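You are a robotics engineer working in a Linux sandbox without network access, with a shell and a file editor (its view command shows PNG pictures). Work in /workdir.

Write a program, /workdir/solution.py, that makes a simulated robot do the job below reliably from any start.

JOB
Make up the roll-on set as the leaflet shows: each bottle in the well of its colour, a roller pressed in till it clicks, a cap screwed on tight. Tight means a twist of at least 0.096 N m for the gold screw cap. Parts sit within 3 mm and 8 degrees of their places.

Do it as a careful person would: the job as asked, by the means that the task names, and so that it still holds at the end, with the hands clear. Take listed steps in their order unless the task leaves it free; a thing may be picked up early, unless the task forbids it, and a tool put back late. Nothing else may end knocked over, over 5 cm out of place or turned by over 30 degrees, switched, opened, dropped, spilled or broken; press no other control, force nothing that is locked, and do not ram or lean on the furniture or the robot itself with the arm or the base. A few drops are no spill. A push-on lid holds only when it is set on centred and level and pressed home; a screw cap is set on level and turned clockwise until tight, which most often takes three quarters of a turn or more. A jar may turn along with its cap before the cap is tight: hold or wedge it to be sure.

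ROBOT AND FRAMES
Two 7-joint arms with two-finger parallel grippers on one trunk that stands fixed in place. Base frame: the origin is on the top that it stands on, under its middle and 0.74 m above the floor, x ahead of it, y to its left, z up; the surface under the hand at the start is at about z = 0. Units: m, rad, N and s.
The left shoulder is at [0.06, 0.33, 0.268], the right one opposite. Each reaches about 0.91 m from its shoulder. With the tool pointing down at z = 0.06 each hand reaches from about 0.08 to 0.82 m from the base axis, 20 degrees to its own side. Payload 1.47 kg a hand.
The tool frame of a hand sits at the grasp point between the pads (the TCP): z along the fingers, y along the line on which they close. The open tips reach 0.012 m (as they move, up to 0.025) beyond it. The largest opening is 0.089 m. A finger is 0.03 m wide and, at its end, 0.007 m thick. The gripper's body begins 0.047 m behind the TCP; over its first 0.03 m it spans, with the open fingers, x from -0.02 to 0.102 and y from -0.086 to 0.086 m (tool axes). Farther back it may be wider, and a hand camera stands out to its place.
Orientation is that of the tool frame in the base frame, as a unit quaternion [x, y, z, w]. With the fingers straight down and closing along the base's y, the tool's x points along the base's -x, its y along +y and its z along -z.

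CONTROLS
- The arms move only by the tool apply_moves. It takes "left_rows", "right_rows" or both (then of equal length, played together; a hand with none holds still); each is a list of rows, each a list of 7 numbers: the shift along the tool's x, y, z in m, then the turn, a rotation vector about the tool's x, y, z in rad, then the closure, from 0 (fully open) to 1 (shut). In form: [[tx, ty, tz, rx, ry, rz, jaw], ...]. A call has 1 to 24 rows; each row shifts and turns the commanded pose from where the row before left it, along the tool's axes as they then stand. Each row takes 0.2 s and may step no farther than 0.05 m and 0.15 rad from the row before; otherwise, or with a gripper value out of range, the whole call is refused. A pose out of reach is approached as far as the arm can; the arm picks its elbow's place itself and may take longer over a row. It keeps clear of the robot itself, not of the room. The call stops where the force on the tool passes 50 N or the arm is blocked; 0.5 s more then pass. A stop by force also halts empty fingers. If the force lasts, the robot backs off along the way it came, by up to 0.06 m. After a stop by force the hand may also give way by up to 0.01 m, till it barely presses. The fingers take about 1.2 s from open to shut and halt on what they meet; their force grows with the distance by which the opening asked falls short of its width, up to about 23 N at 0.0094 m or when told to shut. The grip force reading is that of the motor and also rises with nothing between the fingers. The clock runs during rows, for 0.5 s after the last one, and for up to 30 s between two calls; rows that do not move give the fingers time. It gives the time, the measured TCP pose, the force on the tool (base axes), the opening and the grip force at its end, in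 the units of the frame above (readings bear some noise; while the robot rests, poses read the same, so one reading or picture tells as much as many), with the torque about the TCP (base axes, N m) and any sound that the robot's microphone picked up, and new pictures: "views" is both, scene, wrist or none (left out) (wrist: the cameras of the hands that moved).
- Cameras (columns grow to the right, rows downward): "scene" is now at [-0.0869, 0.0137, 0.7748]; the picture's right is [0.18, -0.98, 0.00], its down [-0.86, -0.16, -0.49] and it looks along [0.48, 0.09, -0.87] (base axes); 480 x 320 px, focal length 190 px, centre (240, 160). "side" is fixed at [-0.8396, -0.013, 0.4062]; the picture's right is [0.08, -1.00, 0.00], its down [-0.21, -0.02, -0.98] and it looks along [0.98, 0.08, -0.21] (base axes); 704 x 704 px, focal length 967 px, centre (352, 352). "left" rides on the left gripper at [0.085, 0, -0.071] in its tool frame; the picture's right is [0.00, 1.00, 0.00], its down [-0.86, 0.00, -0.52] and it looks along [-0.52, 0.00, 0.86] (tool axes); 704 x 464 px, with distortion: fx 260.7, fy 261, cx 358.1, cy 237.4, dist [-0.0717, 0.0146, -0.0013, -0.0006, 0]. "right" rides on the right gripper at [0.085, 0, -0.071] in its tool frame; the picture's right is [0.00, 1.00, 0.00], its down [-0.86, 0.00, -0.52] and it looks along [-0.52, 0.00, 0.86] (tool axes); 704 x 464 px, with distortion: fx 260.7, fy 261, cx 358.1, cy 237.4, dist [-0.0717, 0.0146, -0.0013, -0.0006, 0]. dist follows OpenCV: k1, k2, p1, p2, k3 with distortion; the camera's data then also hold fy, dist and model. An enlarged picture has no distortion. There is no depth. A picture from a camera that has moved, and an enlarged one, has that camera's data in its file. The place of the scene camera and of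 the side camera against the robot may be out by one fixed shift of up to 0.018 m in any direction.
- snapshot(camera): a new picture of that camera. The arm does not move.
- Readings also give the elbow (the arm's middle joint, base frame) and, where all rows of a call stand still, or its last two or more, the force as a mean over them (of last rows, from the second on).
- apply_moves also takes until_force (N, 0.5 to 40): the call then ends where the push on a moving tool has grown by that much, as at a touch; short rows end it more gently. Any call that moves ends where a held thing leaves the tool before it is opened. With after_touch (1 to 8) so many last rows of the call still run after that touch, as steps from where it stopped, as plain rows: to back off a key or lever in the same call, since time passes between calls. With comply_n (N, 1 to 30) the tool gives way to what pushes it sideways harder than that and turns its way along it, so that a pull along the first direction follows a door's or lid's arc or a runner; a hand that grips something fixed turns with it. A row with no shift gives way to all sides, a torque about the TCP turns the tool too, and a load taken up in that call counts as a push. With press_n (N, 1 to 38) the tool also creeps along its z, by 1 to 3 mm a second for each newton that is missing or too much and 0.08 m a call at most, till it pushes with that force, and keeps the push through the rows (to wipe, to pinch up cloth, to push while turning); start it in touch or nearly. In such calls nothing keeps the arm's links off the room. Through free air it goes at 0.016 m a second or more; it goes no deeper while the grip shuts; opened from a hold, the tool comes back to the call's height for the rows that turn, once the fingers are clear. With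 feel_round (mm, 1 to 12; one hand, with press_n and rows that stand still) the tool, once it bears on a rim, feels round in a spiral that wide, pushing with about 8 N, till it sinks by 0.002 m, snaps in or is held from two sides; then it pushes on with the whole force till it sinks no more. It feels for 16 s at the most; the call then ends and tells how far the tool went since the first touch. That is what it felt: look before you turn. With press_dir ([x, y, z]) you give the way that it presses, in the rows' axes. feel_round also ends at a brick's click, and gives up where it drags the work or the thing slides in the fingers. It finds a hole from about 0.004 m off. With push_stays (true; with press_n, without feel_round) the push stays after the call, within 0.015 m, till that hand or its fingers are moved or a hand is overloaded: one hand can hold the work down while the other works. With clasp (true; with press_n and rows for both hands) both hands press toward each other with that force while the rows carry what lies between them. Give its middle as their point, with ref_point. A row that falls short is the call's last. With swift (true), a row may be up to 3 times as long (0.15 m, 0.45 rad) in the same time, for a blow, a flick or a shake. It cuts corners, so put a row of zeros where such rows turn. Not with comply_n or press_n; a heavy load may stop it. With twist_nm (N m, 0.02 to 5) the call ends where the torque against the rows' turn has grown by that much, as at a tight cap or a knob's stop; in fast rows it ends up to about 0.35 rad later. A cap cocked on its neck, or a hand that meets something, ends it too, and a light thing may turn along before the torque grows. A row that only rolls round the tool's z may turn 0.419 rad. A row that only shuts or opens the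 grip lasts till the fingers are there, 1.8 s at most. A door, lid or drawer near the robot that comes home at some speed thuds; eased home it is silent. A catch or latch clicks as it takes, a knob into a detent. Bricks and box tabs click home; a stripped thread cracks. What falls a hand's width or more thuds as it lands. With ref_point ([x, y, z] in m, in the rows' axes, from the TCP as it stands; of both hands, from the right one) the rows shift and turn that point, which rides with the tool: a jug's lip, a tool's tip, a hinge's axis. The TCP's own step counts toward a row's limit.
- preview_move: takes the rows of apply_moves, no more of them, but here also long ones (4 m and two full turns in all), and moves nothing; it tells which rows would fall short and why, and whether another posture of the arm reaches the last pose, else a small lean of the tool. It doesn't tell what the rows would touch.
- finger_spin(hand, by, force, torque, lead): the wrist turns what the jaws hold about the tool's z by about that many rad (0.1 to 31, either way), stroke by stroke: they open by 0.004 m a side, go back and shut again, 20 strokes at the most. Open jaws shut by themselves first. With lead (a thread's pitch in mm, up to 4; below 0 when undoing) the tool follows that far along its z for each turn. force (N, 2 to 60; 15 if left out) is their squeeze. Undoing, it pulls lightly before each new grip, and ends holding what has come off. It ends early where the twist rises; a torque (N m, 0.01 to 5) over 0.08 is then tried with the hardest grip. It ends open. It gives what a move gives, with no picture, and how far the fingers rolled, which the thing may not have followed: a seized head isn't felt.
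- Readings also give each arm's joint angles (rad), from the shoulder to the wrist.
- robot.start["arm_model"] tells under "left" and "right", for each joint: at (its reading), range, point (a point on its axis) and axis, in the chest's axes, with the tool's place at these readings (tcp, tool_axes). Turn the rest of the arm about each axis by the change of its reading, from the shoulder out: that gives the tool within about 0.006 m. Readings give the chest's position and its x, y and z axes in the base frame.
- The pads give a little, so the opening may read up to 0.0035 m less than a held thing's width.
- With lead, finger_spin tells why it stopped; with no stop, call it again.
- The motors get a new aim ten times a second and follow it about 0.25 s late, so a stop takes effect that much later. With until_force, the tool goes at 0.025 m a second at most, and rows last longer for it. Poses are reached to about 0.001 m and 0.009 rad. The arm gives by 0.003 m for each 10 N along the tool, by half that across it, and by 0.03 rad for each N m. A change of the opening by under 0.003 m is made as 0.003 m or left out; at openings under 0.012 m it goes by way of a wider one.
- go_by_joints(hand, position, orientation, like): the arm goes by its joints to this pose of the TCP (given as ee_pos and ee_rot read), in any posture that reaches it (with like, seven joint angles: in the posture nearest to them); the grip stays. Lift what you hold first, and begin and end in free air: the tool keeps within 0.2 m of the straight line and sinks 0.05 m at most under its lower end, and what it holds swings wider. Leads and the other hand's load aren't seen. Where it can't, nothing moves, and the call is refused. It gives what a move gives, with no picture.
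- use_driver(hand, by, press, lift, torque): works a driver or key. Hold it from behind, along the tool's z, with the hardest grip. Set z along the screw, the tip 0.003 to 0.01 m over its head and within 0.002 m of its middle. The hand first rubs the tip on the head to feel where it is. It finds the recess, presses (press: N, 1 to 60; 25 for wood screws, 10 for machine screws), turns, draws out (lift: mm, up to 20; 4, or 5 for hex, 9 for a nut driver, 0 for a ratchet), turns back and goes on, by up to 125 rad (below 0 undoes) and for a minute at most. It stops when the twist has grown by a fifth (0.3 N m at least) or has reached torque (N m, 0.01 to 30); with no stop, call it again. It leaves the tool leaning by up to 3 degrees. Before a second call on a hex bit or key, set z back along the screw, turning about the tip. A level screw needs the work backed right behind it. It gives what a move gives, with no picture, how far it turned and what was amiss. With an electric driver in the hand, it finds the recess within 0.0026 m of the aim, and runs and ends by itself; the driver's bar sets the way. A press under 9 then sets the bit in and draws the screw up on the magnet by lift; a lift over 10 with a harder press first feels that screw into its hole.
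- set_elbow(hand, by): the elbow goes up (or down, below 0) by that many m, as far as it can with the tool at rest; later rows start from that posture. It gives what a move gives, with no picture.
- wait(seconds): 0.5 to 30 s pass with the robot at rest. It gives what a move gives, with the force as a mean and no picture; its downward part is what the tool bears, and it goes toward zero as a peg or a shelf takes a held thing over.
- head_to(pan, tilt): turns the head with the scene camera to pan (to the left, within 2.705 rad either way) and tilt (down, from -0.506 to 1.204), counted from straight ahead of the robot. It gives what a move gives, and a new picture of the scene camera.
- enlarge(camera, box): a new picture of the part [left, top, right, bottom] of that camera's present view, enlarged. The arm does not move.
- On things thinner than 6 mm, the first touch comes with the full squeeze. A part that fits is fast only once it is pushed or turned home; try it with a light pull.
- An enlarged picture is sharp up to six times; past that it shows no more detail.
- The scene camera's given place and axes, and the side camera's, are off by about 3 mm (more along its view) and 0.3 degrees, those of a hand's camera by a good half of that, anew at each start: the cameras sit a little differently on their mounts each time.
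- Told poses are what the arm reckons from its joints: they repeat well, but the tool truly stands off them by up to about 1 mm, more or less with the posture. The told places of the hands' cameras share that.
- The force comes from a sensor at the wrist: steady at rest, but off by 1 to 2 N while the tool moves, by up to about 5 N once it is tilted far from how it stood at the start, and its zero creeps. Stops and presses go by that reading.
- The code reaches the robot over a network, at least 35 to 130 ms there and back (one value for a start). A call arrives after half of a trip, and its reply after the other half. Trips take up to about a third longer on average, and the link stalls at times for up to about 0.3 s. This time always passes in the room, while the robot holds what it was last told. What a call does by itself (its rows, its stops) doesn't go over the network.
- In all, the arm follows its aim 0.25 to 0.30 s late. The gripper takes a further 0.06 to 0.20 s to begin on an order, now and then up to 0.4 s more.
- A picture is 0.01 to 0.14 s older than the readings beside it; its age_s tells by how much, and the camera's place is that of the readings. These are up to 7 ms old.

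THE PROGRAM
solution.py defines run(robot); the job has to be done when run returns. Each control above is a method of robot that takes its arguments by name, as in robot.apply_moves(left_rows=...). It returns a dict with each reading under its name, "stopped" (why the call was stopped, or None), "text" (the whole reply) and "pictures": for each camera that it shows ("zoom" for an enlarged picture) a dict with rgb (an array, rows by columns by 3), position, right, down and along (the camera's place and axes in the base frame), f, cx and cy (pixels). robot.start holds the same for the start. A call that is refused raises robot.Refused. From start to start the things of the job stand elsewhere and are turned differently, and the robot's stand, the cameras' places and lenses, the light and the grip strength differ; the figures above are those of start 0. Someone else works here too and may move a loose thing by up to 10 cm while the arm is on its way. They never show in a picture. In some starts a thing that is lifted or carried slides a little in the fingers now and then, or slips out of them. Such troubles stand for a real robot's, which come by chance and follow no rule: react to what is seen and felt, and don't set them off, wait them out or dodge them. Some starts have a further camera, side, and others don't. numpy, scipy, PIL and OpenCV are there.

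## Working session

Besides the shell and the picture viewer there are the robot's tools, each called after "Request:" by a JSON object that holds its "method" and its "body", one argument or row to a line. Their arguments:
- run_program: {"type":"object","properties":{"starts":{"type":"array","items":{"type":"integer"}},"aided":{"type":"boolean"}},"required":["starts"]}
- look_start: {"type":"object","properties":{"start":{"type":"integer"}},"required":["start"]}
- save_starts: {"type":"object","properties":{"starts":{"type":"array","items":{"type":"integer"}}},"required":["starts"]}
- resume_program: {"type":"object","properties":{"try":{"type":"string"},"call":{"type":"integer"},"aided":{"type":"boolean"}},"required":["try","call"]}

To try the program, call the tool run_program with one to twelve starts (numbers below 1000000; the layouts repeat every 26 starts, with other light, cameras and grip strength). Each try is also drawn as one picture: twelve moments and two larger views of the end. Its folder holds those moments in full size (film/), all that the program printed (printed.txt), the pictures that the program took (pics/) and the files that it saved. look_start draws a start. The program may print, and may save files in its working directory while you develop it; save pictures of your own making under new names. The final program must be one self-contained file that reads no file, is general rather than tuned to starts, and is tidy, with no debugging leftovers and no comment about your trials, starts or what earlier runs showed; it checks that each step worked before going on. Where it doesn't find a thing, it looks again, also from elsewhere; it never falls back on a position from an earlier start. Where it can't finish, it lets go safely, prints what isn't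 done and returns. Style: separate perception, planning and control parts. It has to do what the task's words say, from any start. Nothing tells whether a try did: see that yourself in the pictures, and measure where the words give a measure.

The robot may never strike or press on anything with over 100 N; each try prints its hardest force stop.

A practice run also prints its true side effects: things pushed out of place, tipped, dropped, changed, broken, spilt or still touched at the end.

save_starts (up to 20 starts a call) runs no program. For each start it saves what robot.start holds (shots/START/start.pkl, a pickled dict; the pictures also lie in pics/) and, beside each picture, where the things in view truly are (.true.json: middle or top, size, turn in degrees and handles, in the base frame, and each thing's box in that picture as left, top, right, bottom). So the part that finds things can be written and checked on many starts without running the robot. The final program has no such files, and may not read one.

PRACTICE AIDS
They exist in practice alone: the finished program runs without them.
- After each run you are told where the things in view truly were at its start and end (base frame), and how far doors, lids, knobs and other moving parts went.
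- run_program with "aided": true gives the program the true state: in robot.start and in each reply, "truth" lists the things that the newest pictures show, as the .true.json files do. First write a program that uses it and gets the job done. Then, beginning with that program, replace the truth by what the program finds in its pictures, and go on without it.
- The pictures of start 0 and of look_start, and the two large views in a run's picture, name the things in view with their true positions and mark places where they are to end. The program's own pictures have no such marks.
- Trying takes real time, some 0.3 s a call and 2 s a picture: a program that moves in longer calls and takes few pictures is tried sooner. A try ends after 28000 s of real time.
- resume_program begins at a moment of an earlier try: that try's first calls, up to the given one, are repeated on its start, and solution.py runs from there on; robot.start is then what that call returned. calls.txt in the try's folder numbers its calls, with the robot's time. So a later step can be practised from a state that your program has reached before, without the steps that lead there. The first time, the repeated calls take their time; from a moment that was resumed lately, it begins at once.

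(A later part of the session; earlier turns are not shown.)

```bash
cd /workdir; grep -c "" /dev/null; grep "SETBACK" runs/0{37,38,39,47,51,53,54,55}_*/events.txt | grep "no .* found\|could be taken\|no room\|line_up\|'meet'" | sed -E "s/events.txt://; s/runs.//; s/ \['attempt.*'(line_up|meet)'.*/ \1/; s/ \[.*//" | cut -c1-120
```

```text
0
037_start33/#220 t299 r618 SETBACK the purple bottle left the right hand meet
038_start39/#334 t521 r847 SETBACK the pale roller left the left hand meet
038_start39/#443 t729 r1144 SETBACK the gold cap left the left hand meet
038_start41/#691 t1320 r2112 SETBACK the gold cap left the right hand meet
038_start46/#169 t312 r466 SETBACK no red bottle could be taken up
038_start46/#217 t339 r538 SETBACK there is no room to take up the red bottle
039_start47/#865 t1253 r2009 SETBACK no pale roller could be taken up
039_start47/#1320 t1839 r2927 SETBACK no pale roller could be taken up
039_start48/#450 t733 r1144 SETBACK the gold cap left the left hand meet
039_start67/#638 t1525 r2370 SETBACK no gold cap could be taken up
039_start73/#700 t1053 r1734 SETBACK no pale roller could be taken up
047_start78/#409 t736 r1229 SETBACK the gold cap left the right hand meet
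047_start89/#459 t792 r1257 SETBACK no pale roller could be taken up
047_start93/#590 t1251 r2041 SETBACK no gold cap could be taken up
051_start106/#322 t424 r675 SETBACK the pale roller left the right hand line_up
051_start125/#446 t674 r1011 SETBACK the pale roller left the left hand meet
053_start134/#159 t152 r264 SETBACK no green bottle was found
053_start134/#284 t319 r532 SETBACK no green bottle was found
053_start134/#343 t386 r649 SETBACK no green bottle was found
053_start134/#403 t454 r771 SETBACK no green bottle was found
053_start134/#463 t522 r885 SETBACK no green bottle was found
053_start137/#264 t329 r552 SETBACK the pale roller left the right hand line_up
053_start140/#623 t933 r1346 SETBACK the gold cap left the left hand meet
053_start147/#2160 t2417 r3831 SETBACK no gold cap was found
053_start147/#2219 t2487 r3962 SETBACK no gold cap was found
053_start147/#2279 t2559 r4087 SETBACK no gold cap was found
053_start147/#2339 t2630 r4207 SETBACK no gold cap was found
053_start175/#1264 t1443 r2296 SETBACK no gold cap could be taken up
054_start134/#488 t599 r859 SETBACK no pale roller was found
054_start134/#539 t668 r961 SETBACK no pale roller was found
054_start134/#589 t736 r1072 SETBACK no pale roller was found
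054_start134/#645 t804 r1186 SETBACK no pale roller was found
054_start134/#705 t873 r1302 SETBACK no pale roller was found
054_start162/#408 t568 r818 SETBACK the pale roller left the right hand meet
055_start175/#300 t391 r697 SETBACK the pale roller left the right hand line_up
055_start185/#79 t69 r147 SETBACK the green bottle left the right hand line_up
```

```bash
cd /workdir && ls && wc -l solution.py && diff solution.py dev/final_056.py; ls dev | head -100
```

```text
dev
layouts.txt
pics
runs
shots
solution.py
start0
2130 solution.py
1070d1069
< CLEAR_HEIGHT = 0.32
1655,1659d1653
<     def rise(self, hand):
<         """Lift a hand straight up, clear of whatever may stand beside it on the table."""
<         if hand.pose[2, 3] < CLEAR_HEIGHT:
<             hand.slide(shifted(hand.aim, (CLEAR_HEIGHT - hand.pose[2, 3]) * Z))
< 
1709c1703
<         tool = board @ pose((u, v, CLEAR_HEIGHT), frame(-Z, facing * Y))
---
>         tool = board @ pose((u, v, 0.32), frame(-Z, facing * Y))
1729,1730d1722
<         for hand in self.arms.hands.values():
<             self.arms.rise(hand)
build.sh
data.py
durs.pkl
e1.py
e10.py
e11.py
e12.py
e13.py
e14.py
e15.py
e16.py
e17.py
e2.py
e3.py
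e4.py
e5.py
e6.py
e7.py
e8.py
e9.py
ev.sh
final_056.py
fits.pkl
full.py
g1.py
held.py
inject.py
kin0.py
log.py
m1.png
m2.png
mont.py
near.pkl
shapefit.py
sol.py
src
src_ctx10a
src_ctx11a
src_ctx5
src_ctx7a
src_ctx9a
sub.py
t1.py
t10.py
t11.py
t12.py
t13.py
t14.py
t15.py
t16.out
t16.py
t17.py
t18.py
t19.py
t2.py
t20.py
t21.py
t22.py
t23.py
t24.py
t25.py
t26.py
t27.py
t28.py
t29.py
t3.py
t30.py
t31.py
t32.py
t33.py
t34.py
t35.py
t36.py
t37.py
t38.py
t4.py
t40.py
t41.py
t42.py
t43.py
t44.py
t45.py
t46.py
t47.py
t48.py
t49.py
t5.py
t50.py
t6.py
t7.py
t8.py
t9.py
topview.py
tr.sh
vtools.py
worlds.pkl
worlds_old.pkl
xlib.py
```

Request:
{"method": "run_program", "body": {
  "starts": [1012,1013,1014,1015,1016,1017,1018,1019,1020,1021,2022,2008]
}}

```text
start 1012: the program ran to its end; ended at 1069 s after 593 calls; force stops 0; side effects: none; picture: runs/060_start1012/film.png
truly, at the start (base frame, m): purple roll-on bottle middle [0.476, 0.189, 0.042], turned 154.0 degrees; blue roll-on bottle middle [0.425, 0.42, 0.014], turned -116.0 degrees; green roll-on bottle middle [0.049, -0.222, 0.014], turned 58.0 degrees; red roll-on bottle middle [0.396, 0.023, 0.014], turned -63.0 degrees; roller ball insert middle [0.4, 0.101, 0.018], turned 52.0 degrees; roller ball insert middle [0.543, 0.32, 0.018], turned -24.0 degrees; roller ball insert middle [0.262, -0.077, 0.008], turned -110.0 degrees; roller ball insert middle [0.115, 0.036, 0.008], turned -168.0 degrees; gold screw cap middle [0.624, 0.388, 0.013], turned -148.0 degrees; gold screw cap middle [0.572, 0.285, 0.022], turned 137.0 degrees; gold screw cap middle [0.084, -0.104, 0.022], turned -55.0 degrees; gold screw cap middle [0.148, -0.064, 0.022], turned -86.0 degrees; roll-on set leaflet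 middle [0.477, -0.08, 0.133], turned -130.0 degrees; marble oil stand middle [0.304, 0.099, 0.024], turned -135.0 degrees; roll-on board middle [0.304, 0.099, 0.011], turned -135.0 degrees
truly, at the end (base frame, m): purple roll-on bottle middle [0.372, 0.167, 0.052], turned 133.0 degrees; blue roll-on bottle middle [0.327, 0.122, 0.052], turned -47.0 degrees; green roll-on bottle middle [0.282, 0.076, 0.052], turned 43.0 degrees; red roll-on bottle middle [0.236, 0.031, 0.052], turned 43.0 degrees; roller ball insert middle [0.282, 0.076, 0.088], turned 59.0 degrees; roller ball insert middle [0.236, 0.031, 0.088], turned -123.0 degrees; roller ball insert middle [0.327, 0.122, 0.088], turned 31.0 degrees; roller ball insert middle [0.372, 0.167, 0.088], turned 107.0 degrees; gold screw cap middle [0.282, 0.076, 0.09], turned -55.0 degrees; gold screw cap middle [0.236, 0.031, 0.09], turned 41.0 degrees; gold screw cap middle [0.372, 0.167, 0.09], turned -128.0 degrees; gold screw cap middle [0.327, 0.122, 0.09], turned 41.0 degrees; roll-on set leaflet middle [0.477, -0.08, 0.133], turned -130.0 degrees; marble oil stand middle [0.304, 0.099, 0.024], turned -135.0 degrees; roll-on board middle [0.304, 0.099, 0.011], turned -135.0 degrees
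The set is made up.

start 1013: the program ran to its end; ended at 1118 s after 603 calls; force stops 0; side effects: none; picture: runs/060_start1013/film.png
truly, at the start (base frame, m): purple roll-on bottle middle [0.416, 0.036, 0.014], turned 19.0 degrees; blue roll-on bottle middle [0.536, 0.462, 0.033], turned 99.0 degrees; green roll-on bottle middle [0.216, 0.113, 0.042], turned -20.0 degrees; red roll-on bottle middle [0.366, -0.01, 0.014], turned 98.0 degrees; roller ball insert middle [0.499, 0.244, 0.018], turned -120.0 degrees; roller ball insert middle [0.612, 0.39, 0.008], turned 98.0 degrees; roller ball insert middle [0.21, -0.013, 0.018], turned -115.0 degrees; roller ball insert middle [0.134, -0.161, 0.018], turned -105.0 degrees; gold screw cap middle [0.409, 0.418, 0.013], turned -48.0 degrees; gold screw cap middle [0.51, 0.319, 0.022], turned 47.0 degrees; gold screw cap middle [0.148, -0.111, 0.022], turned -120.0 degrees; gold screw cap middle [0.097, -0.125, 0.022], turned -33.0 degrees; roll-on set leaflet middle [0.516, -0.057, 0.133], turned -134.0 degrees; marble oil stand middle [0.339, 0.134, 0.024], turned -135.0 degrees; roll-on board middle [0.339, 0.134, 0.011], turned -135.0 degrees
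truly, at the end (base frame, m): purple roll-on bottle middle [0.408, 0.202, 0.052], turned -47.0 degrees; blue roll-on bottle middle [0.362, 0.157, 0.052], turned -47.0 degrees; green roll-on bottle middle [0.317, 0.112, 0.052], turned -47.0 degrees; red roll-on bottle middle [0.272, 0.067, 0.052], turned -137.0 degrees; roller ball insert middle [0.272, 0.067, 0.088], turned 30.0 degrees; roller ball insert middle [0.362, 0.157, 0.088], turned -81.0 degrees; roller ball insert middle [0.317, 0.112, 0.088], turned 31.0 degrees; roller ball insert middle [0.408, 0.202, 0.088], turned -152.0 degrees; gold screw cap middle [0.272, 0.067, 0.09], turned 105.0 degrees; gold screw cap middle [0.408, 0.202, 0.09], turned -134.0 degrees; gold screw cap middle [0.317, 0.112, 0.09], turned 47.0 degrees; gold screw cap middle [0.362, 0.157, 0.09], turned -134.0 degrees; marble oil stand middle [0.34, 0.134, 0.024], turned -135.0 degrees; roll-on set leaflet middle [0.516, -0.057, 0.133], turned -134.0 degrees; roll-on board middle [0.34, 0.134, 0.011], turned -135.0 degrees
The set is made up.

start 1014: the program ran to its end; ended at 1296 s after 723 calls; force stops 0; side effects: none; picture: runs/060_start1014/film.png
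truly, at the start (base frame, m): purple roll-on bottle middle [0.515, 0.125, 0.014], turned -111.0 degrees; blue roll-on bottle middle [0.506, 0.377, 0.042], turned -155.0 degrees; green roll-on bottle middle [0.197, -0.107, 0.042], turned 68.0 degrees; red roll-on bottle middle [0.392, 0.03, 0.014], turned 139.0 degrees; roller ball insert middle [0.55, 0.215, 0.008], turned 30.0 degrees; roller ball insert middle [0.393, 0.312, 0.009], turned -177.0 degrees; roller ball insert middle [0.317, -0.034, 0.009], turned -140.0 degrees; roller ball insert middle [0.168, -0.159, 0.008], turned -6.0 degrees; gold screw cap middle [0.587, 0.378, 0.022], turned 45.0 degrees; gold screw cap middle [0.603, 0.307, 0.022], turned -43.0 degrees; gold screw cap middle [0.139, 0.074, 0.016], turned 107.0 degrees; gold screw cap middle [0.114, -0.066, 0.022], turned -118.0 degrees; roll-on set leaflet middle [0.556, -0.018, 0.133], turned -134.0 degrees; marble oil stand middle [0.339, 0.134, 0.024], turned -135.0 degrees; roll-on board middle [0.339, 0.134, 0.011], turned -135.0 degrees
truly, at the end (base frame, m): purple roll-on bottle middle [0.407, 0.202, 0.052], turned 133.0 degrees; blue roll-on bottle middle [0.362, 0.157, 0.052], turned 43.0 degrees; green roll-on bottle middle [0.317, 0.112, 0.052], turned -137.0 degrees; red roll-on bottle middle [0.272, 0.066, 0.052], turned 43.0 degrees; roller ball insert middle [0.362, 0.157, 0.088], turned -58.0 degrees; roller ball insert middle [0.272, 0.066, 0.088], turned -93.0 degrees; roller ball insert middle [0.407, 0.202, 0.088], turned -38.0 degrees; roller ball insert middle [0.317, 0.112, 0.088], turned -15.0 degrees; gold screw cap middle [0.317, 0.112, 0.09], turned -130.0 degrees; gold screw cap middle [0.362, 0.157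, 0.09], turned -131.0 degrees; gold screw cap middle [0.272, 0.066, 0.09], turned 112.0 degrees; gold screw cap middle [0.407, 0.202, 0.09], turned 46.0 degrees; marble oil stand middle [0.34, 0.134, 0.024], turned -135.0 degrees; roll-on board middle [0.34, 0.134, 0.011], turned -135.0 degrees; roll-on set leaflet middle [0.556, -0.018, 0.133], turned -134.0 degrees
Setback: the right hand missed the pale roller
Setback: the pale roller left the left hand
The set is made up.

start 1015: the program ran to its end; ended at 1133 s after 612 calls; force stops 0; side effects: none; picture: runs/060_start1015/film.png
truly, at the start (base frame, m): purple roll-on bottle middle [0.502, 0.24, 0.042], turned -123.0 degrees; blue roll-on bottle middle [0.513, 0.301, 0.042], turned 129.0 degrees; green roll-on bottle middle [0.222, -0.079, 0.042], turned -36.0 degrees; red roll-on bottle middle [0.233, -0.007, 0.042], turned 20.0 degrees; roller ball insert middle [0.448, 0.26, 0.017], turned -25.0 degrees; roller ball insert middle [0.558, 0.397, 0.017], turned -53.0 degrees; roller ball insert middle [0.29, -0.015, 0.017], turned -78.0 degrees; roller ball insert middle [0.11, -0.215, 0.009], turned -56.0 degrees; gold screw cap middle [0.411, 0.432, 0.013], turned 102.0 degrees; gold screw cap middle [0.442, 0.447, 0.013], turned 177.0 degrees; gold screw cap middle [0.104, -0.075, 0.022], turned 168.0 degrees; gold screw cap middle [0.166, -0.033, 0.022], turned -163.0 degrees; roll-on set leaflet middle [0.466, -0.033, 0.133], turned -136.0 degrees; marble oil stand middle [0.339, 0.134, 0.024], turned -135.0 degrees; roll-on board middle [0.339, 0.134, 0.011], turned -135.0 degrees
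truly, at the end (base frame, m): purple roll-on bottle middle [0.408, 0.202, 0.052], turned -137.0 degrees; blue roll-on bottle middle [0.362, 0.157, 0.052], turned -47.0 degrees; green roll-on bottle middle [0.317, 0.112, 0.052], turned 43.0 degrees; red roll-on bottle middle [0.272, 0.067, 0.052], turned 133.0 degrees; roller ball insert middle [0.408, 0.202, 0.088], turned -32.0 degrees; roller ball insert middle [0.272, 0.067, 0.088], turned -95.0 degrees; roller ball insert middle [0.317, 0.112, 0.088], turned -149.0 degrees; roller ball insert middle [0.362, 0.157, 0.088], turned -34.0 degrees; gold screw cap middle [0.317, 0.112, 0.09], turned -168.0 degrees; gold screw cap middle [0.272, 0.067, 0.09], turned -87.0 degrees; gold screw cap middle [0.362, 0.157, 0.09], turned -141.0 degrees; gold screw cap middle [0.408, 0.202, 0.09], turned -145.0 degrees; roll-on set leaflet middle [0.466, -0.033, 0.133], turned -136.0 degrees; marble oil stand middle [0.34, 0.134, 0.024], turned -135.0 degrees; roll-on board middle [0.34, 0.134, 0.011], turned -135.0 degrees
The set is made up.

start 1016: the program ran to its end; ended at 1115 s after 642 calls; force stops 0; side effects: none; picture: runs/060_start1016/film.png
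truly, at the start (base frame, m): purple roll-on bottle middle [0.373, 0.076, 0.042], turned 48.0 degrees; blue roll-on bottle middle [0.562, 0.387, 0.042], turned 25.0 degrees; green roll-on bottle middle [0.113, 0.078, 0.014], turned -73.0 degrees; red roll-on bottle middle [0.409, 0.103, 0.042], turned 43.0 degrees; roller ball insert middle [0.483, 0.115, 0.009], turned 114.0 degrees; roller ball insert middle [0.53, 0.349, 0.017], turned 108.0 degrees; roller ball insert middle [0.324, -0.012, 0.008], turned 68.0 degrees; roller ball insert middle [0.162, -0.142, 0.018], turned -176.0 degrees; gold screw cap middle [0.351, 0.323, 0.013], turned 12.0 degrees; gold screw cap middle [0.291, 0.292, 0.013], turned -30.0 degrees; gold screw cap middle [0.015, -0.156, 0.013], turned 35.0 degrees; gold screw cap middle [0.284, -0.155, 0.013], turned -39.0 degrees; roll-on set leaflet middle [0.494, -0.081, 0.133], turned -132.0 degrees; marble oil stand middle [0.339, 0.134, 0.024], turned -135.0 degrees; roll-on board middle [0.339, 0.134, 0.011], turned -135.0 degrees
truly, at the end (base frame, m): purple roll-on bottle middle [0.407, 0.202, 0.052], turned 133.0 degrees; blue roll-on bottle middle [0.362, 0.157, 0.052], turned -137.0 degrees; green roll-on bottle middle [0.317, 0.112, 0.052], turned 43.0 degrees; red roll-on bottle middle [0.272, 0.067, 0.052], turned 133.0 degrees; roller ball insert middle [0.407, 0.202, 0.088], turned 147.0 degrees; roller ball insert middle [0.272, 0.067, 0.088], turned -94.0 degrees; roller ball insert middle [0.362, 0.157, 0.088], turned -149.0 degrees; gold screw cap middle [0.272, 0.067, 0.09], turned -20.0 degrees; gold screw cap middle [0.317, 0.112, 0.09], turned 119.0 degrees; gold screw cap middle [0.407, 0.202, 0.09],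 turned -151.0 degrees; gold screw cap middle [0.362, 0.157, 0.09], turned -117.0 degrees; roll-on set leaflet middle [0.494, -0.081, 0.133], turned -132.0 degrees; marble oil stand middle [0.34, 0.135, 0.024], turned -135.0 degrees; roll-on board middle [0.34, 0.134, 0.011], turned -135.0 degrees
Setback: the purple bottle left the left hand
Setback: the pale roller left the left hand
The set is made up.

start 1017: the program ran to its end; ended at 1109 s after 618 calls; force stops 0; side effects: none; picture: runs/060_start1017/film.png
truly, at the start (base frame, m): purple roll-on bottle middle [0.392, 0.009, 0.014], turned 178.0 degrees; blue roll-on bottle middle [0.691, 0.362, 0.014], turned 29.0 degrees; green roll-on bottle middle [0.159, -0.08, 0.042], turned -18.0 degrees; red roll-on bottle middle [0.26, -0.045, 0.042], turned 48.0 degrees; roller ball insert middle [0.445, 0.099, 0.009], turned -105.0 degrees; roller ball insert middle [0.512, 0.32, 0.017], turned -58.0 degrees; roller ball insert middle [0.219, -0.001, 0.017], turned -15.0 degrees; roller ball insert middle [0.152, -0.182, 0.008], turned 44.0 degrees; gold screw cap middle [0.544, 0.347, 0.022], turned -126.0 degrees; gold screw cap middle [0.407, 0.305, 0.022], turned 135.0 degrees; gold screw cap middle [0.076, -0.061, 0.022], turned 14.0 degrees; gold screw cap middle [0.107, 0.085, 0.013], turned -33.0 degrees; roll-on set leaflet middle [0.508, -0.065, 0.133], turned -129.0 degrees; marble oil stand middle [0.339, 0.134, 0.024], turned -135.0 degrees; roll-on board middle [0.339, 0.134, 0.011], turned -135.0 degrees
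truly, at the end (base frame, m): purple roll-on bottle middle [0.408, 0.202, 0.052], turned 43.0 degrees; blue roll-on bottle middle [0.362, 0.157, 0.052], turned 43.0 degrees; green roll-on bottle middle [0.317, 0.112, 0.052], turned -47.0 degrees; red roll-on bottle middle [0.272, 0.066, 0.052], turned 43.0 degrees; roller ball insert middle [0.317, 0.112, 0.088], turned -146.0 degrees; roller ball insert middle [0.408, 0.202, 0.088], turned 95.0 degrees; roller ball insert middle [0.362, 0.157, 0.088], turned -148.0 degrees; roller ball insert middle [0.272, 0.066, 0.088], turned 78.0 degrees; gold screw cap middle [0.317, 0.112, 0.09], turned -133.0 degrees; gold screw cap middle [0.272, 0.066, 0.09], turned 41.0 degrees; gold screw cap middle [0.408, 0.202, 0.09], turned 97.0 degrees; gold screw cap middle [0.362, 0.157, 0.09], turned -122.0 degrees; roll-on set leaflet middle [0.508, -0.065, 0.133], turned -129.0 degrees; marble oil stand middle [0.34, 0.134, 0.024], turned -135.0 degrees; roll-on board middle [0.34, 0.134, 0.011], turned -135.0 degrees
The set is made up.

start 1018: the program ran to its end; ended at 987 s after 529 calls; force stops 0; side effects: none; picture: runs/060_start1018/film.png
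truly, at the start (base frame, m): purple roll-on bottle middle [0.505, 0.158, 0.033], turned -158.0 degrees; blue roll-on bottle middle [0.646, 0.266, 0.014], turned -17.0 degrees; green roll-on bottle middle [0.177, -0.099, 0.042], turned -77.0 degrees; red roll-on bottle middle [0.221, -0.049, 0.042], turned 114.0 degrees; roller ball insert middle [0.48, 0.262, 0.018], turned -108.0 degrees; roller ball insert middle [0.269, 0.196, 0.012], turned 130.0 degrees; roller ball insert middle [0.391, 0.047, 0.008], turned -32.0 degrees; roller ball insert middle [0.093, -0.169, 0.009], turned -39.0 degrees; gold screw cap middle [0.573, 0.504, 0.013], turned -107.0 degrees; gold screw cap middle [0.387, 0.406, 0.013], turned 157.0 degrees; gold screw cap middle [0.091, -0.044, 0.022], turned -50.0 degrees; gold screw cap middle [0.169, 0.14, 0.013], turned 9.0 degrees; roll-on set leaflet middle [0.478, -0.081, 0.133], turned -140.0 degrees; marble oil stand middle [0.339, 0.134, 0.024], turned -135.0 degrees; roll-on board middle [0.339, 0.134, 0.011], turned -135.0 degrees
truly, at the end (base frame, m): purple roll-on bottle middle [0.408, 0.202, 0.052], turned -137.0 degrees; blue roll-on bottle middle [0.362, 0.157, 0.052], turned -137.0 degrees; green roll-on bottle middle [0.317, 0.112, 0.052], turned -47.0 degrees; red roll-on bottle middle [0.272, 0.067, 0.052], turned 133.0 degrees; roller ball insert middle [0.272, 0.067, 0.088], turned 31.0 degrees; roller ball insert middle [0.317, 0.112, 0.088], turned -178.0 degrees; roller ball insert middle [0.362, 0.157, 0.088], turned 99.0 degrees; roller ball insert middle [0.408, 0.202, 0.088], turned 110.0 degrees; gold screw cap middle [0.272, 0.067, 0.09], turned -3.0 degrees; gold screw cap middle [0.317, 0.112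, 0.09], turned -131.0 degrees; gold screw cap middle [0.408, 0.202, 0.09], turned -133.0 degrees; gold screw cap middle [0.362, 0.157, 0.09], turned 170.0 degrees; roll-on set leaflet middle [0.478, -0.081, 0.133], turned -140.0 degrees; marble oil stand middle [0.34, 0.134, 0.024], turned -135.0 degrees; roll-on board middle [0.34, 0.134, 0.011], turned -135.0 degrees
Setback: the roller did not click into the green bottle
The set is made up.

start 1019: the program ran to its end; ended at 1160 s after 614 calls; force stops 0; side effects: none; picture: runs/060_start1019/film.png
truly, at the start (base frame, m): purple roll-on bottle middle [0.482, 0.036, 0.014], turned 17.0 degrees; blue roll-on bottle middle [0.547, 0.29, 0.042], turned -166.0 degrees; green roll-on bottle middle [0.112, 0.014, 0.014], turned -157.0 degrees; red roll-on bottle middle [0.337, -0.128, 0.014], turned -101.0 degrees; roller ball insert middle [0.475, 0.205, 0.018], turned 79.0 degrees; roller ball insert middle [0.512, 0.377, 0.008], turned 167.0 degrees; roller ball insert middle [0.33, -0.068, 0.009], turned -85.0 degrees; roller ball insert middle [0.109, -0.107, 0.018], turned -42.0 degrees; gold screw cap middle [0.459, 0.326, 0.016], turned 136.0 degrees; gold screw cap middle [0.618, 0.245, 0.022], turned 74.0 degrees; gold screw cap middle [0.116, -0.196, 0.022], turned -20.0 degrees; gold screw cap middle [0.132, 0.091, 0.013], turned 172.0 degrees; roll-on set leaflet middle [0.513, -0.133, 0.133], turned -128.0 degrees; marble oil stand middle [0.339, 0.064, 0.024], turned -135.0 degrees; roll-on board middle [0.339, 0.064, 0.011], turned -135.0 degrees
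truly, at the end (base frame, m): purple roll-on bottle middle [0.408, 0.131, 0.052], turned -47.0 degrees; blue roll-on bottle middle [0.362, 0.086, 0.052], turned -137.0 degrees; green roll-on bottle middle [0.317, 0.041, 0.052], turned -47.0 degrees; red roll-on bottle middle [0.272, -0.004, 0.052], turned -137.0 degrees; roller ball insert middle [0.272, -0.004, 0.088], turned -126.0 degrees; roller ball insert middle [0.317, 0.041, 0.088], turned -106.0 degrees; roller ball insert middle [0.362, 0.086, 0.088], turned -148.0 degrees; roller ball insert middle [0.408, 0.131, 0.088], turned 97.0 degrees; gold screw cap middle [0.272, -0.004, 0.09], turned 63.0 degrees; gold screw cap middle [0.362, 0.086, 0.09], turned -139.0 degrees; gold screw cap middle [0.408, 0.131, 0.09], turned 46.0 degrees; gold screw cap middle [0.317, 0.041, 0.09], turned 109.0 degrees; roll-on set leaflet middle [0.513, -0.133, 0.133], turned -128.0 degrees; marble oil stand middle [0.34, 0.064, 0.024], turned -135.0 degrees; roll-on board middle [0.34, 0.064, 0.011], turned -135.0 degrees
The set is made up.

start 1020: the program ran to its end; ended at 1016 s after 566 calls; force stops 0; side effects: none; picture: runs/060_start1020/film.png
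truly, at the start (base frame, m): purple roll-on bottle middle [0.557, 0.177, 0.014], turned -104.0 degrees; blue roll-on bottle middle [0.617, 0.215, 0.014], turned -145.0 degrees; green roll-on bottle middle [0.148, -0.059, 0.042], turned -74.0 degrees; red roll-on bottle middle [0.416, 0.035, 0.014], turned 60.0 degrees; roller ball insert middle [0.445, 0.297, 0.024], turned -135.0 degrees; roller ball insert middle [0.611, 0.345, 0.018], turned -41.0 degrees; roller ball insert middle [0.213, 0.021, 0.018], turned 161.0 degrees; roller ball insert middle [0.083, -0.184, 0.009], turned 48.0 degrees; gold screw cap middle [0.513, 0.291, 0.022], turned 41.0 degrees; gold screw cap middle [0.556, 0.311, 0.022], turned 95.0 degrees; gold screw cap middle [0.085, -0.071, 0.025], turned -135.0 degrees; gold screw cap middle [0.134, -0.12, 0.025], turned -135.0 degrees; roll-on set leaflet middle [0.517, -0.047, 0.133], turned -135.0 degrees; marble oil stand middle [0.339, 0.134, 0.024], turned -135.0 degrees; roll-on board middle [0.339, 0.134, 0.011], turned -135.0 degrees
truly, at the end (base frame, m): purple roll-on bottle middle [0.408, 0.202, 0.052], turned 133.0 degrees; blue roll-on bottle middle [0.362, 0.157, 0.052], turned 133.0 degrees; green roll-on bottle middle [0.317, 0.112, 0.052], turned 43.0 degrees; red roll-on bottle middle [0.272, 0.066, 0.052], turned 43.0 degrees; roller ball insert middle [0.272, 0.066, 0.088], turned 136.0 degrees; roller ball insert middle [0.317, 0.112, 0.088], turned -120.0 degrees; roller ball insert middle [0.362, 0.157, 0.088], turned 27.0 degrees; roller ball insert middle [0.408, 0.202, 0.088], turned 150.0 degrees; gold screw cap middle [0.362, 0.157, 0.09], turned -135.0 degrees; gold screw cap middle [0.317, 0.112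, 0.09], turned -135.0 degrees; gold screw cap middle [0.408, 0.202, 0.09], turned -178.0 degrees; gold screw cap middle [0.272, 0.066, 0.09], turned -125.0 degrees; roll-on set leaflet middle [0.517, -0.047, 0.133], turned -135.0 degrees; marble oil stand middle [0.34, 0.134, 0.024], turned -135.0 degrees; roll-on board middle [0.34, 0.134, 0.011], turned -135.0 degrees
Setback: the left hand missed the blue bottle
The set is made up.

start 1021: the program ran to its end; ended at 975 s after 551 calls; force stops 0; side effects: none; picture: runs/060_start1021/film.png
truly, at the start (base frame, m): purple roll-on bottle middle [0.451, 0.076, 0.014], turned -84.0 degrees; blue roll-on bottle middle [0.435, 0.399, 0.014], turned 30.0 degrees; green roll-on bottle middle [0.079, 0.067, 0.014], turned -97.0 degrees; red roll-on bottle middle [0.263, -0.045, 0.042], turned -162.0 degrees; roller ball insert middle [0.353, 0.009, 0.008], turned -111.0 degrees; roller ball insert middle [0.498, 0.431, 0.008], turned 165.0 degrees; roller ball insert middle [0.459, 0.17, 0.018], turned 154.0 degrees; roller ball insert middle [0.161, -0.059, 0.018], turned -132.0 degrees; gold screw cap middle [0.597, 0.458, 0.013], turned -9.0 degrees; gold screw cap middle [0.541, 0.356, 0.022], turned 77.0 degrees; gold screw cap middle [0.118, -0.075, 0.022], turned -177.0 degrees; gold screw cap middle [0.14, -0.132, 0.022], turned 48.0 degrees; roll-on set leaflet middle [0.53, -0.035, 0.133], turned -132.0 degrees; marble oil stand middle [0.339, 0.134, 0.024], turned -135.0 degrees; roll-on board middle [0.339, 0.134, 0.011], turned -135.0 degrees
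truly, at the end (base frame, m): purple roll-on bottle middle [0.407, 0.202, 0.052], turned 43.0 degrees; blue roll-on bottle middle [0.362, 0.157, 0.052], turned -137.0 degrees; green roll-on bottle middle [0.317, 0.112, 0.052], turned -137.0 degrees; red roll-on bottle middle [0.272, 0.066, 0.052], turned -137.0 degrees; roller ball insert middle [0.317, 0.112, 0.088], turned 29.0 degrees; roller ball insert middle [0.362, 0.157, 0.088], turned -13.0 degrees; roller ball insert middle [0.272, 0.066, 0.088], turned -92.0 degrees; roller ball insert middle [0.407, 0.202, 0.088], turned 58.0 degrees; gold screw cap middle [0.317, 0.112, 0.09], turned 78.0 degrees; gold screw cap middle [0.272, 0.066, 0.09], turned 46.0 degrees; gold screw cap middle [0.407, 0.202, 0.09], turned 44.0 degrees; gold screw cap middle [0.362, 0.157, 0.09], turned -137.0 degrees; marble oil stand middle [0.34, 0.134, 0.024], turned -135.0 degrees; roll-on set leaflet middle [0.53, -0.035, 0.133], turned -132.0 degrees; roll-on board middle [0.34, 0.134, 0.011], turned -135.0 degrees
Setback: the blue bottle left the left hand
The set is made up.

start 2022: the program ran to its end; ended at 1264 s after 694 calls; force stops 0; side effects: none; picture: runs/060_start2022/film.png
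truly, at the start (base frame, m): purple roll-on bottle middle [0.293, -0.117, 0.033], turned 43.0 degrees; blue roll-on bottle middle [0.482, 0.262, 0.042], turned -133.0 degrees; green roll-on bottle middle [0.122, -0.187, 0.042], turned 34.0 degrees; red roll-on bottle middle [0.294, -0.167, 0.014], turned 55.0 degrees; roller ball insert middle [0.452, 0.029, 0.008], turned -9.0 degrees; roller ball insert middle [0.285, 0.152, 0.009], turned 22.0 degrees; roller ball insert middle [0.141, -0.078, 0.024], turned -135.0 degrees; roller ball insert middle [0.076, -0.027, 0.009], turned -23.0 degrees; gold screw cap middle [0.251, 0.267, 0.013], turned -37.0 degrees; gold screw cap middle [0.522, 0.391, 0.013], turned -117.0 degrees; gold screw cap middle [0.061, -0.196, 0.022], turned 8.0 degrees; gold screw cap middle [0.107, -0.253, 0.022], turned 134.0 degrees; roll-on set leaflet middle [0.541, -0.086, 0.133], turned -141.0 degrees; marble oil stand middle [0.304, 0.028, 0.024], turned -135.0 degrees; roll-on board middle [0.304, 0.028, 0.011], turned -135.0 degrees
truly, at the end (base frame, m): purple roll-on bottle middle [0.372, 0.096, 0.052], turned 133.0 degrees; blue roll-on bottle middle [0.327, 0.051, 0.052], turned -137.0 degrees; green roll-on bottle middle [0.282, 0.006, 0.052], turned -47.0 degrees; red roll-on bottle middle [0.236, -0.04, 0.052], turned -47.0 degrees; roller ball insert middle [0.282, 0.006, 0.088], turned 52.0 degrees; roller ball insert middle [0.327, 0.051, 0.088], turned 167.0 degrees; roller ball insert middle [0.236, -0.04, 0.088], turned -123.0 degrees; roller ball insert middle [0.372, 0.096, 0.088], turned 39.0 degrees; gold screw cap middle [0.282, 0.006, 0.09], turned -162.0 degrees; gold screw cap middle [0.236, -0.04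, 0.09], turned 170.0 degrees; gold screw cap middle [0.327, 0.051, 0.09], turned 42.0 degrees; gold screw cap middle [0.372, 0.096, 0.09], turned 73.0 degrees; roll-on set leaflet middle [0.541, -0.086, 0.133], turned -141.0 degrees; marble oil stand middle [0.304, 0.028, 0.024], turned -135.0 degrees; roll-on board middle [0.304, 0.028, 0.011], turned -135.0 degrees
Setback: the right hand missed the red bottle
The set is made up.

start 2008: the program ran to its end; ended at 934 s after 472 calls; force stops 0; side effects: none; picture: runs/060_start2008/film.png
truly, at the start (base frame, m): purple roll-on bottle middle [0.557, 0.177, 0.014], turned -104.0 degrees; blue roll-on bottle middle [0.617, 0.215, 0.014], turned -145.0 degrees; green roll-on bottle middle [0.148, -0.059, 0.042], turned -74.0 degrees; red roll-on bottle middle [0.416, 0.035, 0.014], turned 60.0 degrees; roller ball insert middle [0.445, 0.297, 0.024], turned -135.0 degrees; roller ball insert middle [0.611, 0.345, 0.018], turned -41.0 degrees; roller ball insert middle [0.213, 0.021, 0.018], turned 161.0 degrees; roller ball insert middle [0.083, -0.184, 0.009], turned 48.0 degrees; gold screw cap middle [0.513, 0.291, 0.022], turned 41.0 degrees; gold screw cap middle [0.556, 0.311, 0.022], turned 95.0 degrees; gold screw cap middle [0.085, -0.071, 0.025], turned -135.0 degrees; gold screw cap middle [0.134, -0.12, 0.025], turned -135.0 degrees; roll-on set leaflet middle [0.517, -0.047, 0.133], turned -135.0 degrees; marble oil stand middle [0.339, 0.134, 0.024], turned -135.0 degrees; roll-on board middle [0.339, 0.134, 0.011], turned -135.0 degrees
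truly, at the end (base frame, m): purple roll-on bottle middle [0.408, 0.202, 0.052], turned 133.0 degrees; blue roll-on bottle middle [0.362, 0.157, 0.052], turned -47.0 degrees; green roll-on bottle middle [0.317, 0.112, 0.052], turned 43.0 degrees; red roll-on bottle middle [0.272, 0.066, 0.052], turned 43.0 degrees; roller ball insert middle [0.272, 0.066, 0.088], turned 149.0 degrees; roller ball insert middle [0.317, 0.112, 0.088], turned -118.0 degrees; roller ball insert middle [0.362, 0.157, 0.088], turned 27.0 degrees; roller ball insert middle [0.408, 0.202, 0.088], turned 156.0 degrees; gold screw cap middle [0.362, 0.157, 0.09], turned -139.0 degrees; gold screw cap middle [0.317, 0.112, 0.09], turned -139.0 degrees; gold screw cap middle [0.408, 0.202, 0.09], turned -178.0 degrees; gold screw cap middle [0.272, 0.066, 0.09], turned -159.0 degrees; roll-on set leaflet middle [0.517, -0.047, 0.133], turned -135.0 degrees; marble oil stand middle [0.34, 0.134, 0.024], turned -135.0 degrees; roll-on board middle [0.34, 0.134, 0.011], turned -135.0 degrees
The set is made up.
```

View /workdir/runs/060_start1016/film.png

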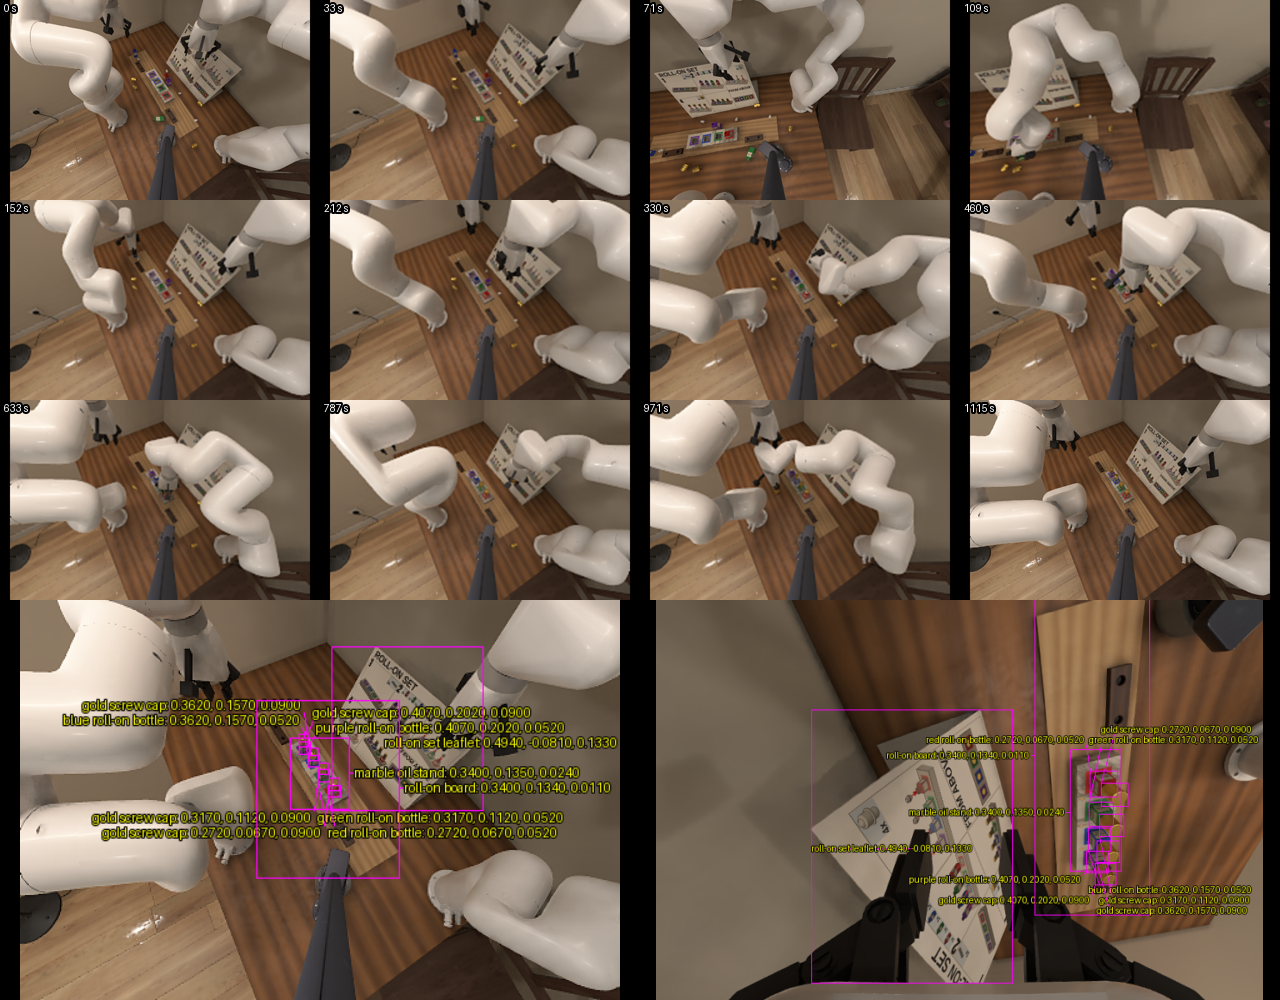

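```bash
cd /workdir && ls runs/060_start1016 runs/060_start1016/film && for s in 1012 1013 1014 1015 1016 1017 1018 1019 1020 1021 2022 2008; do echo "== $s"; grep -ci click runs/060_start$s/calls.txt; grep -ci -E "thud|crack" runs/060_start$s/calls.txt; done; head -20 runs/060_start1018/calls.txt
```

```text
runs/060_start1016:
calls.txt
film
film.png
pics
printed.txt
solution.py

runs/060_start1016/film:
00_0s.png
01_33s.png
02_71s.png
03_109s.png
04_152s.png
05_212s.png
06_330s.png
07_460s.png
08_633s.png
09_787s.png
10_971s.png
11_1115s.png
== 1012
0
0
== 1013
0
0
== 1014
0
0
== 1015
0
0
== 1016
0
0
== 1017
0
0
== 1018
0
0
== 1019
0
0
== 1020
0
0
== 1021
0
0
== 2022
0
0
== 2008
0
0
1 1.3 s apply_moves
2 2.3 s apply_moves
3 4.2 s go_by_joints
4 4.2 s snapshot
5 6.2 s go_by_joints
6 6.3 s snapshot
7 6.4 s enlarge
8 6.5 s snapshot
9 8.8 s go_by_joints
10 8.9 s snapshot
11 9.0 s enlarge
12 9.2 s snapshot
13 10.8 s go_by_joints
14 10.9 s snapshot
15 11.2 s enlarge
16 11.3 s enlarge
17 11.4 s enlarge
18 11.5 s enlarge
19 11.6 s enlarge
20 11.7 s enlarge
```

```bash
cd /workdir && ls runs/060_start1016/pics | grep png | tr '\n' ' ' | fold -w 200; echo; grep -n finger_spin runs/060_start1016/calls.txt | head -20; sed -n 1,60p solution.py
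```

```text
000_left.png 000_right.png 000_scene.png 000_side.png 004_left.png 007_left.png 008_zoom.png 009_left.png 011_right.png 012_zoom.png 013_right.png 015_left.png 016_zoom.png 017_zoom.png 018_zoom.png 0
19_zoom.png 020_zoom.png 021_zoom.png 024_right.png 025_zoom.png 026_zoom.png 027_zoom.png 028_zoom.png 029_zoom.png 030_zoom.png 031_zoom.png 032_zoom.png 034_left.png 035_zoom.png 036_zoom.png 038_z
oom.png 039_zoom.png 040_zoom.png 041_zoom.png 042_zoom.png 043_zoom.png 044_zoom.png 045_zoom.png 046_zoom.png 048_right.png 049_zoom.png 050_zoom.png 051_zoom.png 052_zoom.png 054_zoom.png 055_zoom.
png 056_zoom.png 057_zoom.png 058_zoom.png 059_zoom.png 060_zoom.png 066_zoom.png 076_zoom.png 077_zoom.png 089_scene.png 092_zoom.png 106_zoom.png 108_zoom.png 127_zoom.png 128_zoom.png 140_scene.png
 143_zoom.png 153_zoom.png 154_zoom.png 167_zoom.png 179_left.png 182_right.png 184_left.png 185_zoom.png 186_zoom.png 187_zoom.png 188_zoom.png 190_right.png 191_zoom.png 192_zoom.png 193_zoom.png 19
4_zoom.png 195_zoom.png 196_zoom.png 198_left.png 199_zoom.png 200_zoom.png 201_zoom.png 202_zoom.png 203_zoom.png 204_zoom.png 205_zoom.png 208_right.png 209_zoom.png 210_zoom.png 211_zoom.png 212_zo
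om.png 213_zoom.png 214_zoom.png 219_zoom.png 226_zoom.png 227_zoom.png 239_zoom.png 252_zoom.png 254_zoom.png 266_zoom.png 267_zoom.png 280_zoom.png 297_zoom.png 299_zoom.png 312_zoom.png 313_zoom.pn
g 326_zoom.png 340_zoom.png 342_zoom.png 354_zoom.png 355_zoom.png 368_zoom.png 384_left.png 387_right.png 389_left.png 390_zoom.png 391_zoom.png 392_zoom.png 394_right.png 395_zoom.png 396_zoom.png 3
98_left.png 399_zoom.png 400_zoom.png 401_zoom.png 402_zoom.png 404_right.png 405_zoom.png 406_zoom.png 407_zoom.png 410_zoom.png 423_zoom.png 425_zoom.png 442_zoom.png 443_zoom.png 457_zoom.png 467_z
oom.png 469_zoom.png 483_zoom.png 484_zoom.png 501_zoom.png 510_zoom.png 512_zoom.png 525_zoom.png 526_zoom.png 542_zoom.png 560_left.png 561_zoom.png 563_right.png 564_zoom.png 566_left.png 567_zoom.
png 569_right.png 570_zoom.png 571_zoom.png 574_zoom.png 584_zoom.png 586_zoom.png 598_zoom.png 599_zoom.png 615_zoom.png 640_left.png 641_zoom.png 643_right.png 645_left.png 646_zoom.png 648_right.pn
g 649_zoom.png 652_zoom.png 665_zoom.png 667_zoom.png 683_zoom.png 684_zoom.png 
444:444 632.6 s finger_spin
484:484 745.8 s finger_spin
554:554 920.5 s finger_spin
636:636 1104.2 s finger_spin
"""Make up the roll-on set: bottles into their wells, rollers pressed in, caps screwed tight.

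The file has five parts:
  GEOMETRY    poses, convex solids and the shapes of the things
  PERCEPTION  finding things in pictures by colour and outline
  PLANNING    arm kinematics, clearances, paths, grasps and hand-to-hand passes
  CONTROL     the robot's calls
  JOB         the leaflet's steps, each with its checks and its ways to recover

Lengths are in metres; poses are 4 x 4 matrices in the base frame.
"""
import contextlib
import functools
import itertools
from dataclasses import dataclass, field, replace

import cv2
import numpy as np
from scipy.spatial import ConvexHull
from scipy.spatial.transform import Rotation

# ======================================================================================
# GEOMETRY
# ======================================================================================

MM = 1e-3
DEG = np.pi / 180
X, Y, Z = np.eye(3)


def norm(v):
    return np.linalg.norm(v, axis=-1)


def unit(v):
    v = np.asarray(v, float)
    return v / np.maximum(norm(v), 1e-12)[..., None]


def pose(position=(0, 0, 0), rotation=np.eye(3)):
    matrix = np.eye(4)
    matrix[:3, :3], matrix[:3, 3] = rotation, position
    return matrix


def turn(axis, angle):
    return Rotation.from_rotvec(np.multiply(axis, angle)).as_matrix()


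def frame(z, toward_x):
    """The rotation with this z axis whose x axis points as near to `toward_x` as it can."""
    z = unit(z)
    x = unit(toward_x - z * np.dot(toward_x, z))
    return np.column_stack([x, np.cross(z, x), z])


def heading(angle):
    return np.array([np.cos(angle), np.sin(angle), 0.0])
```

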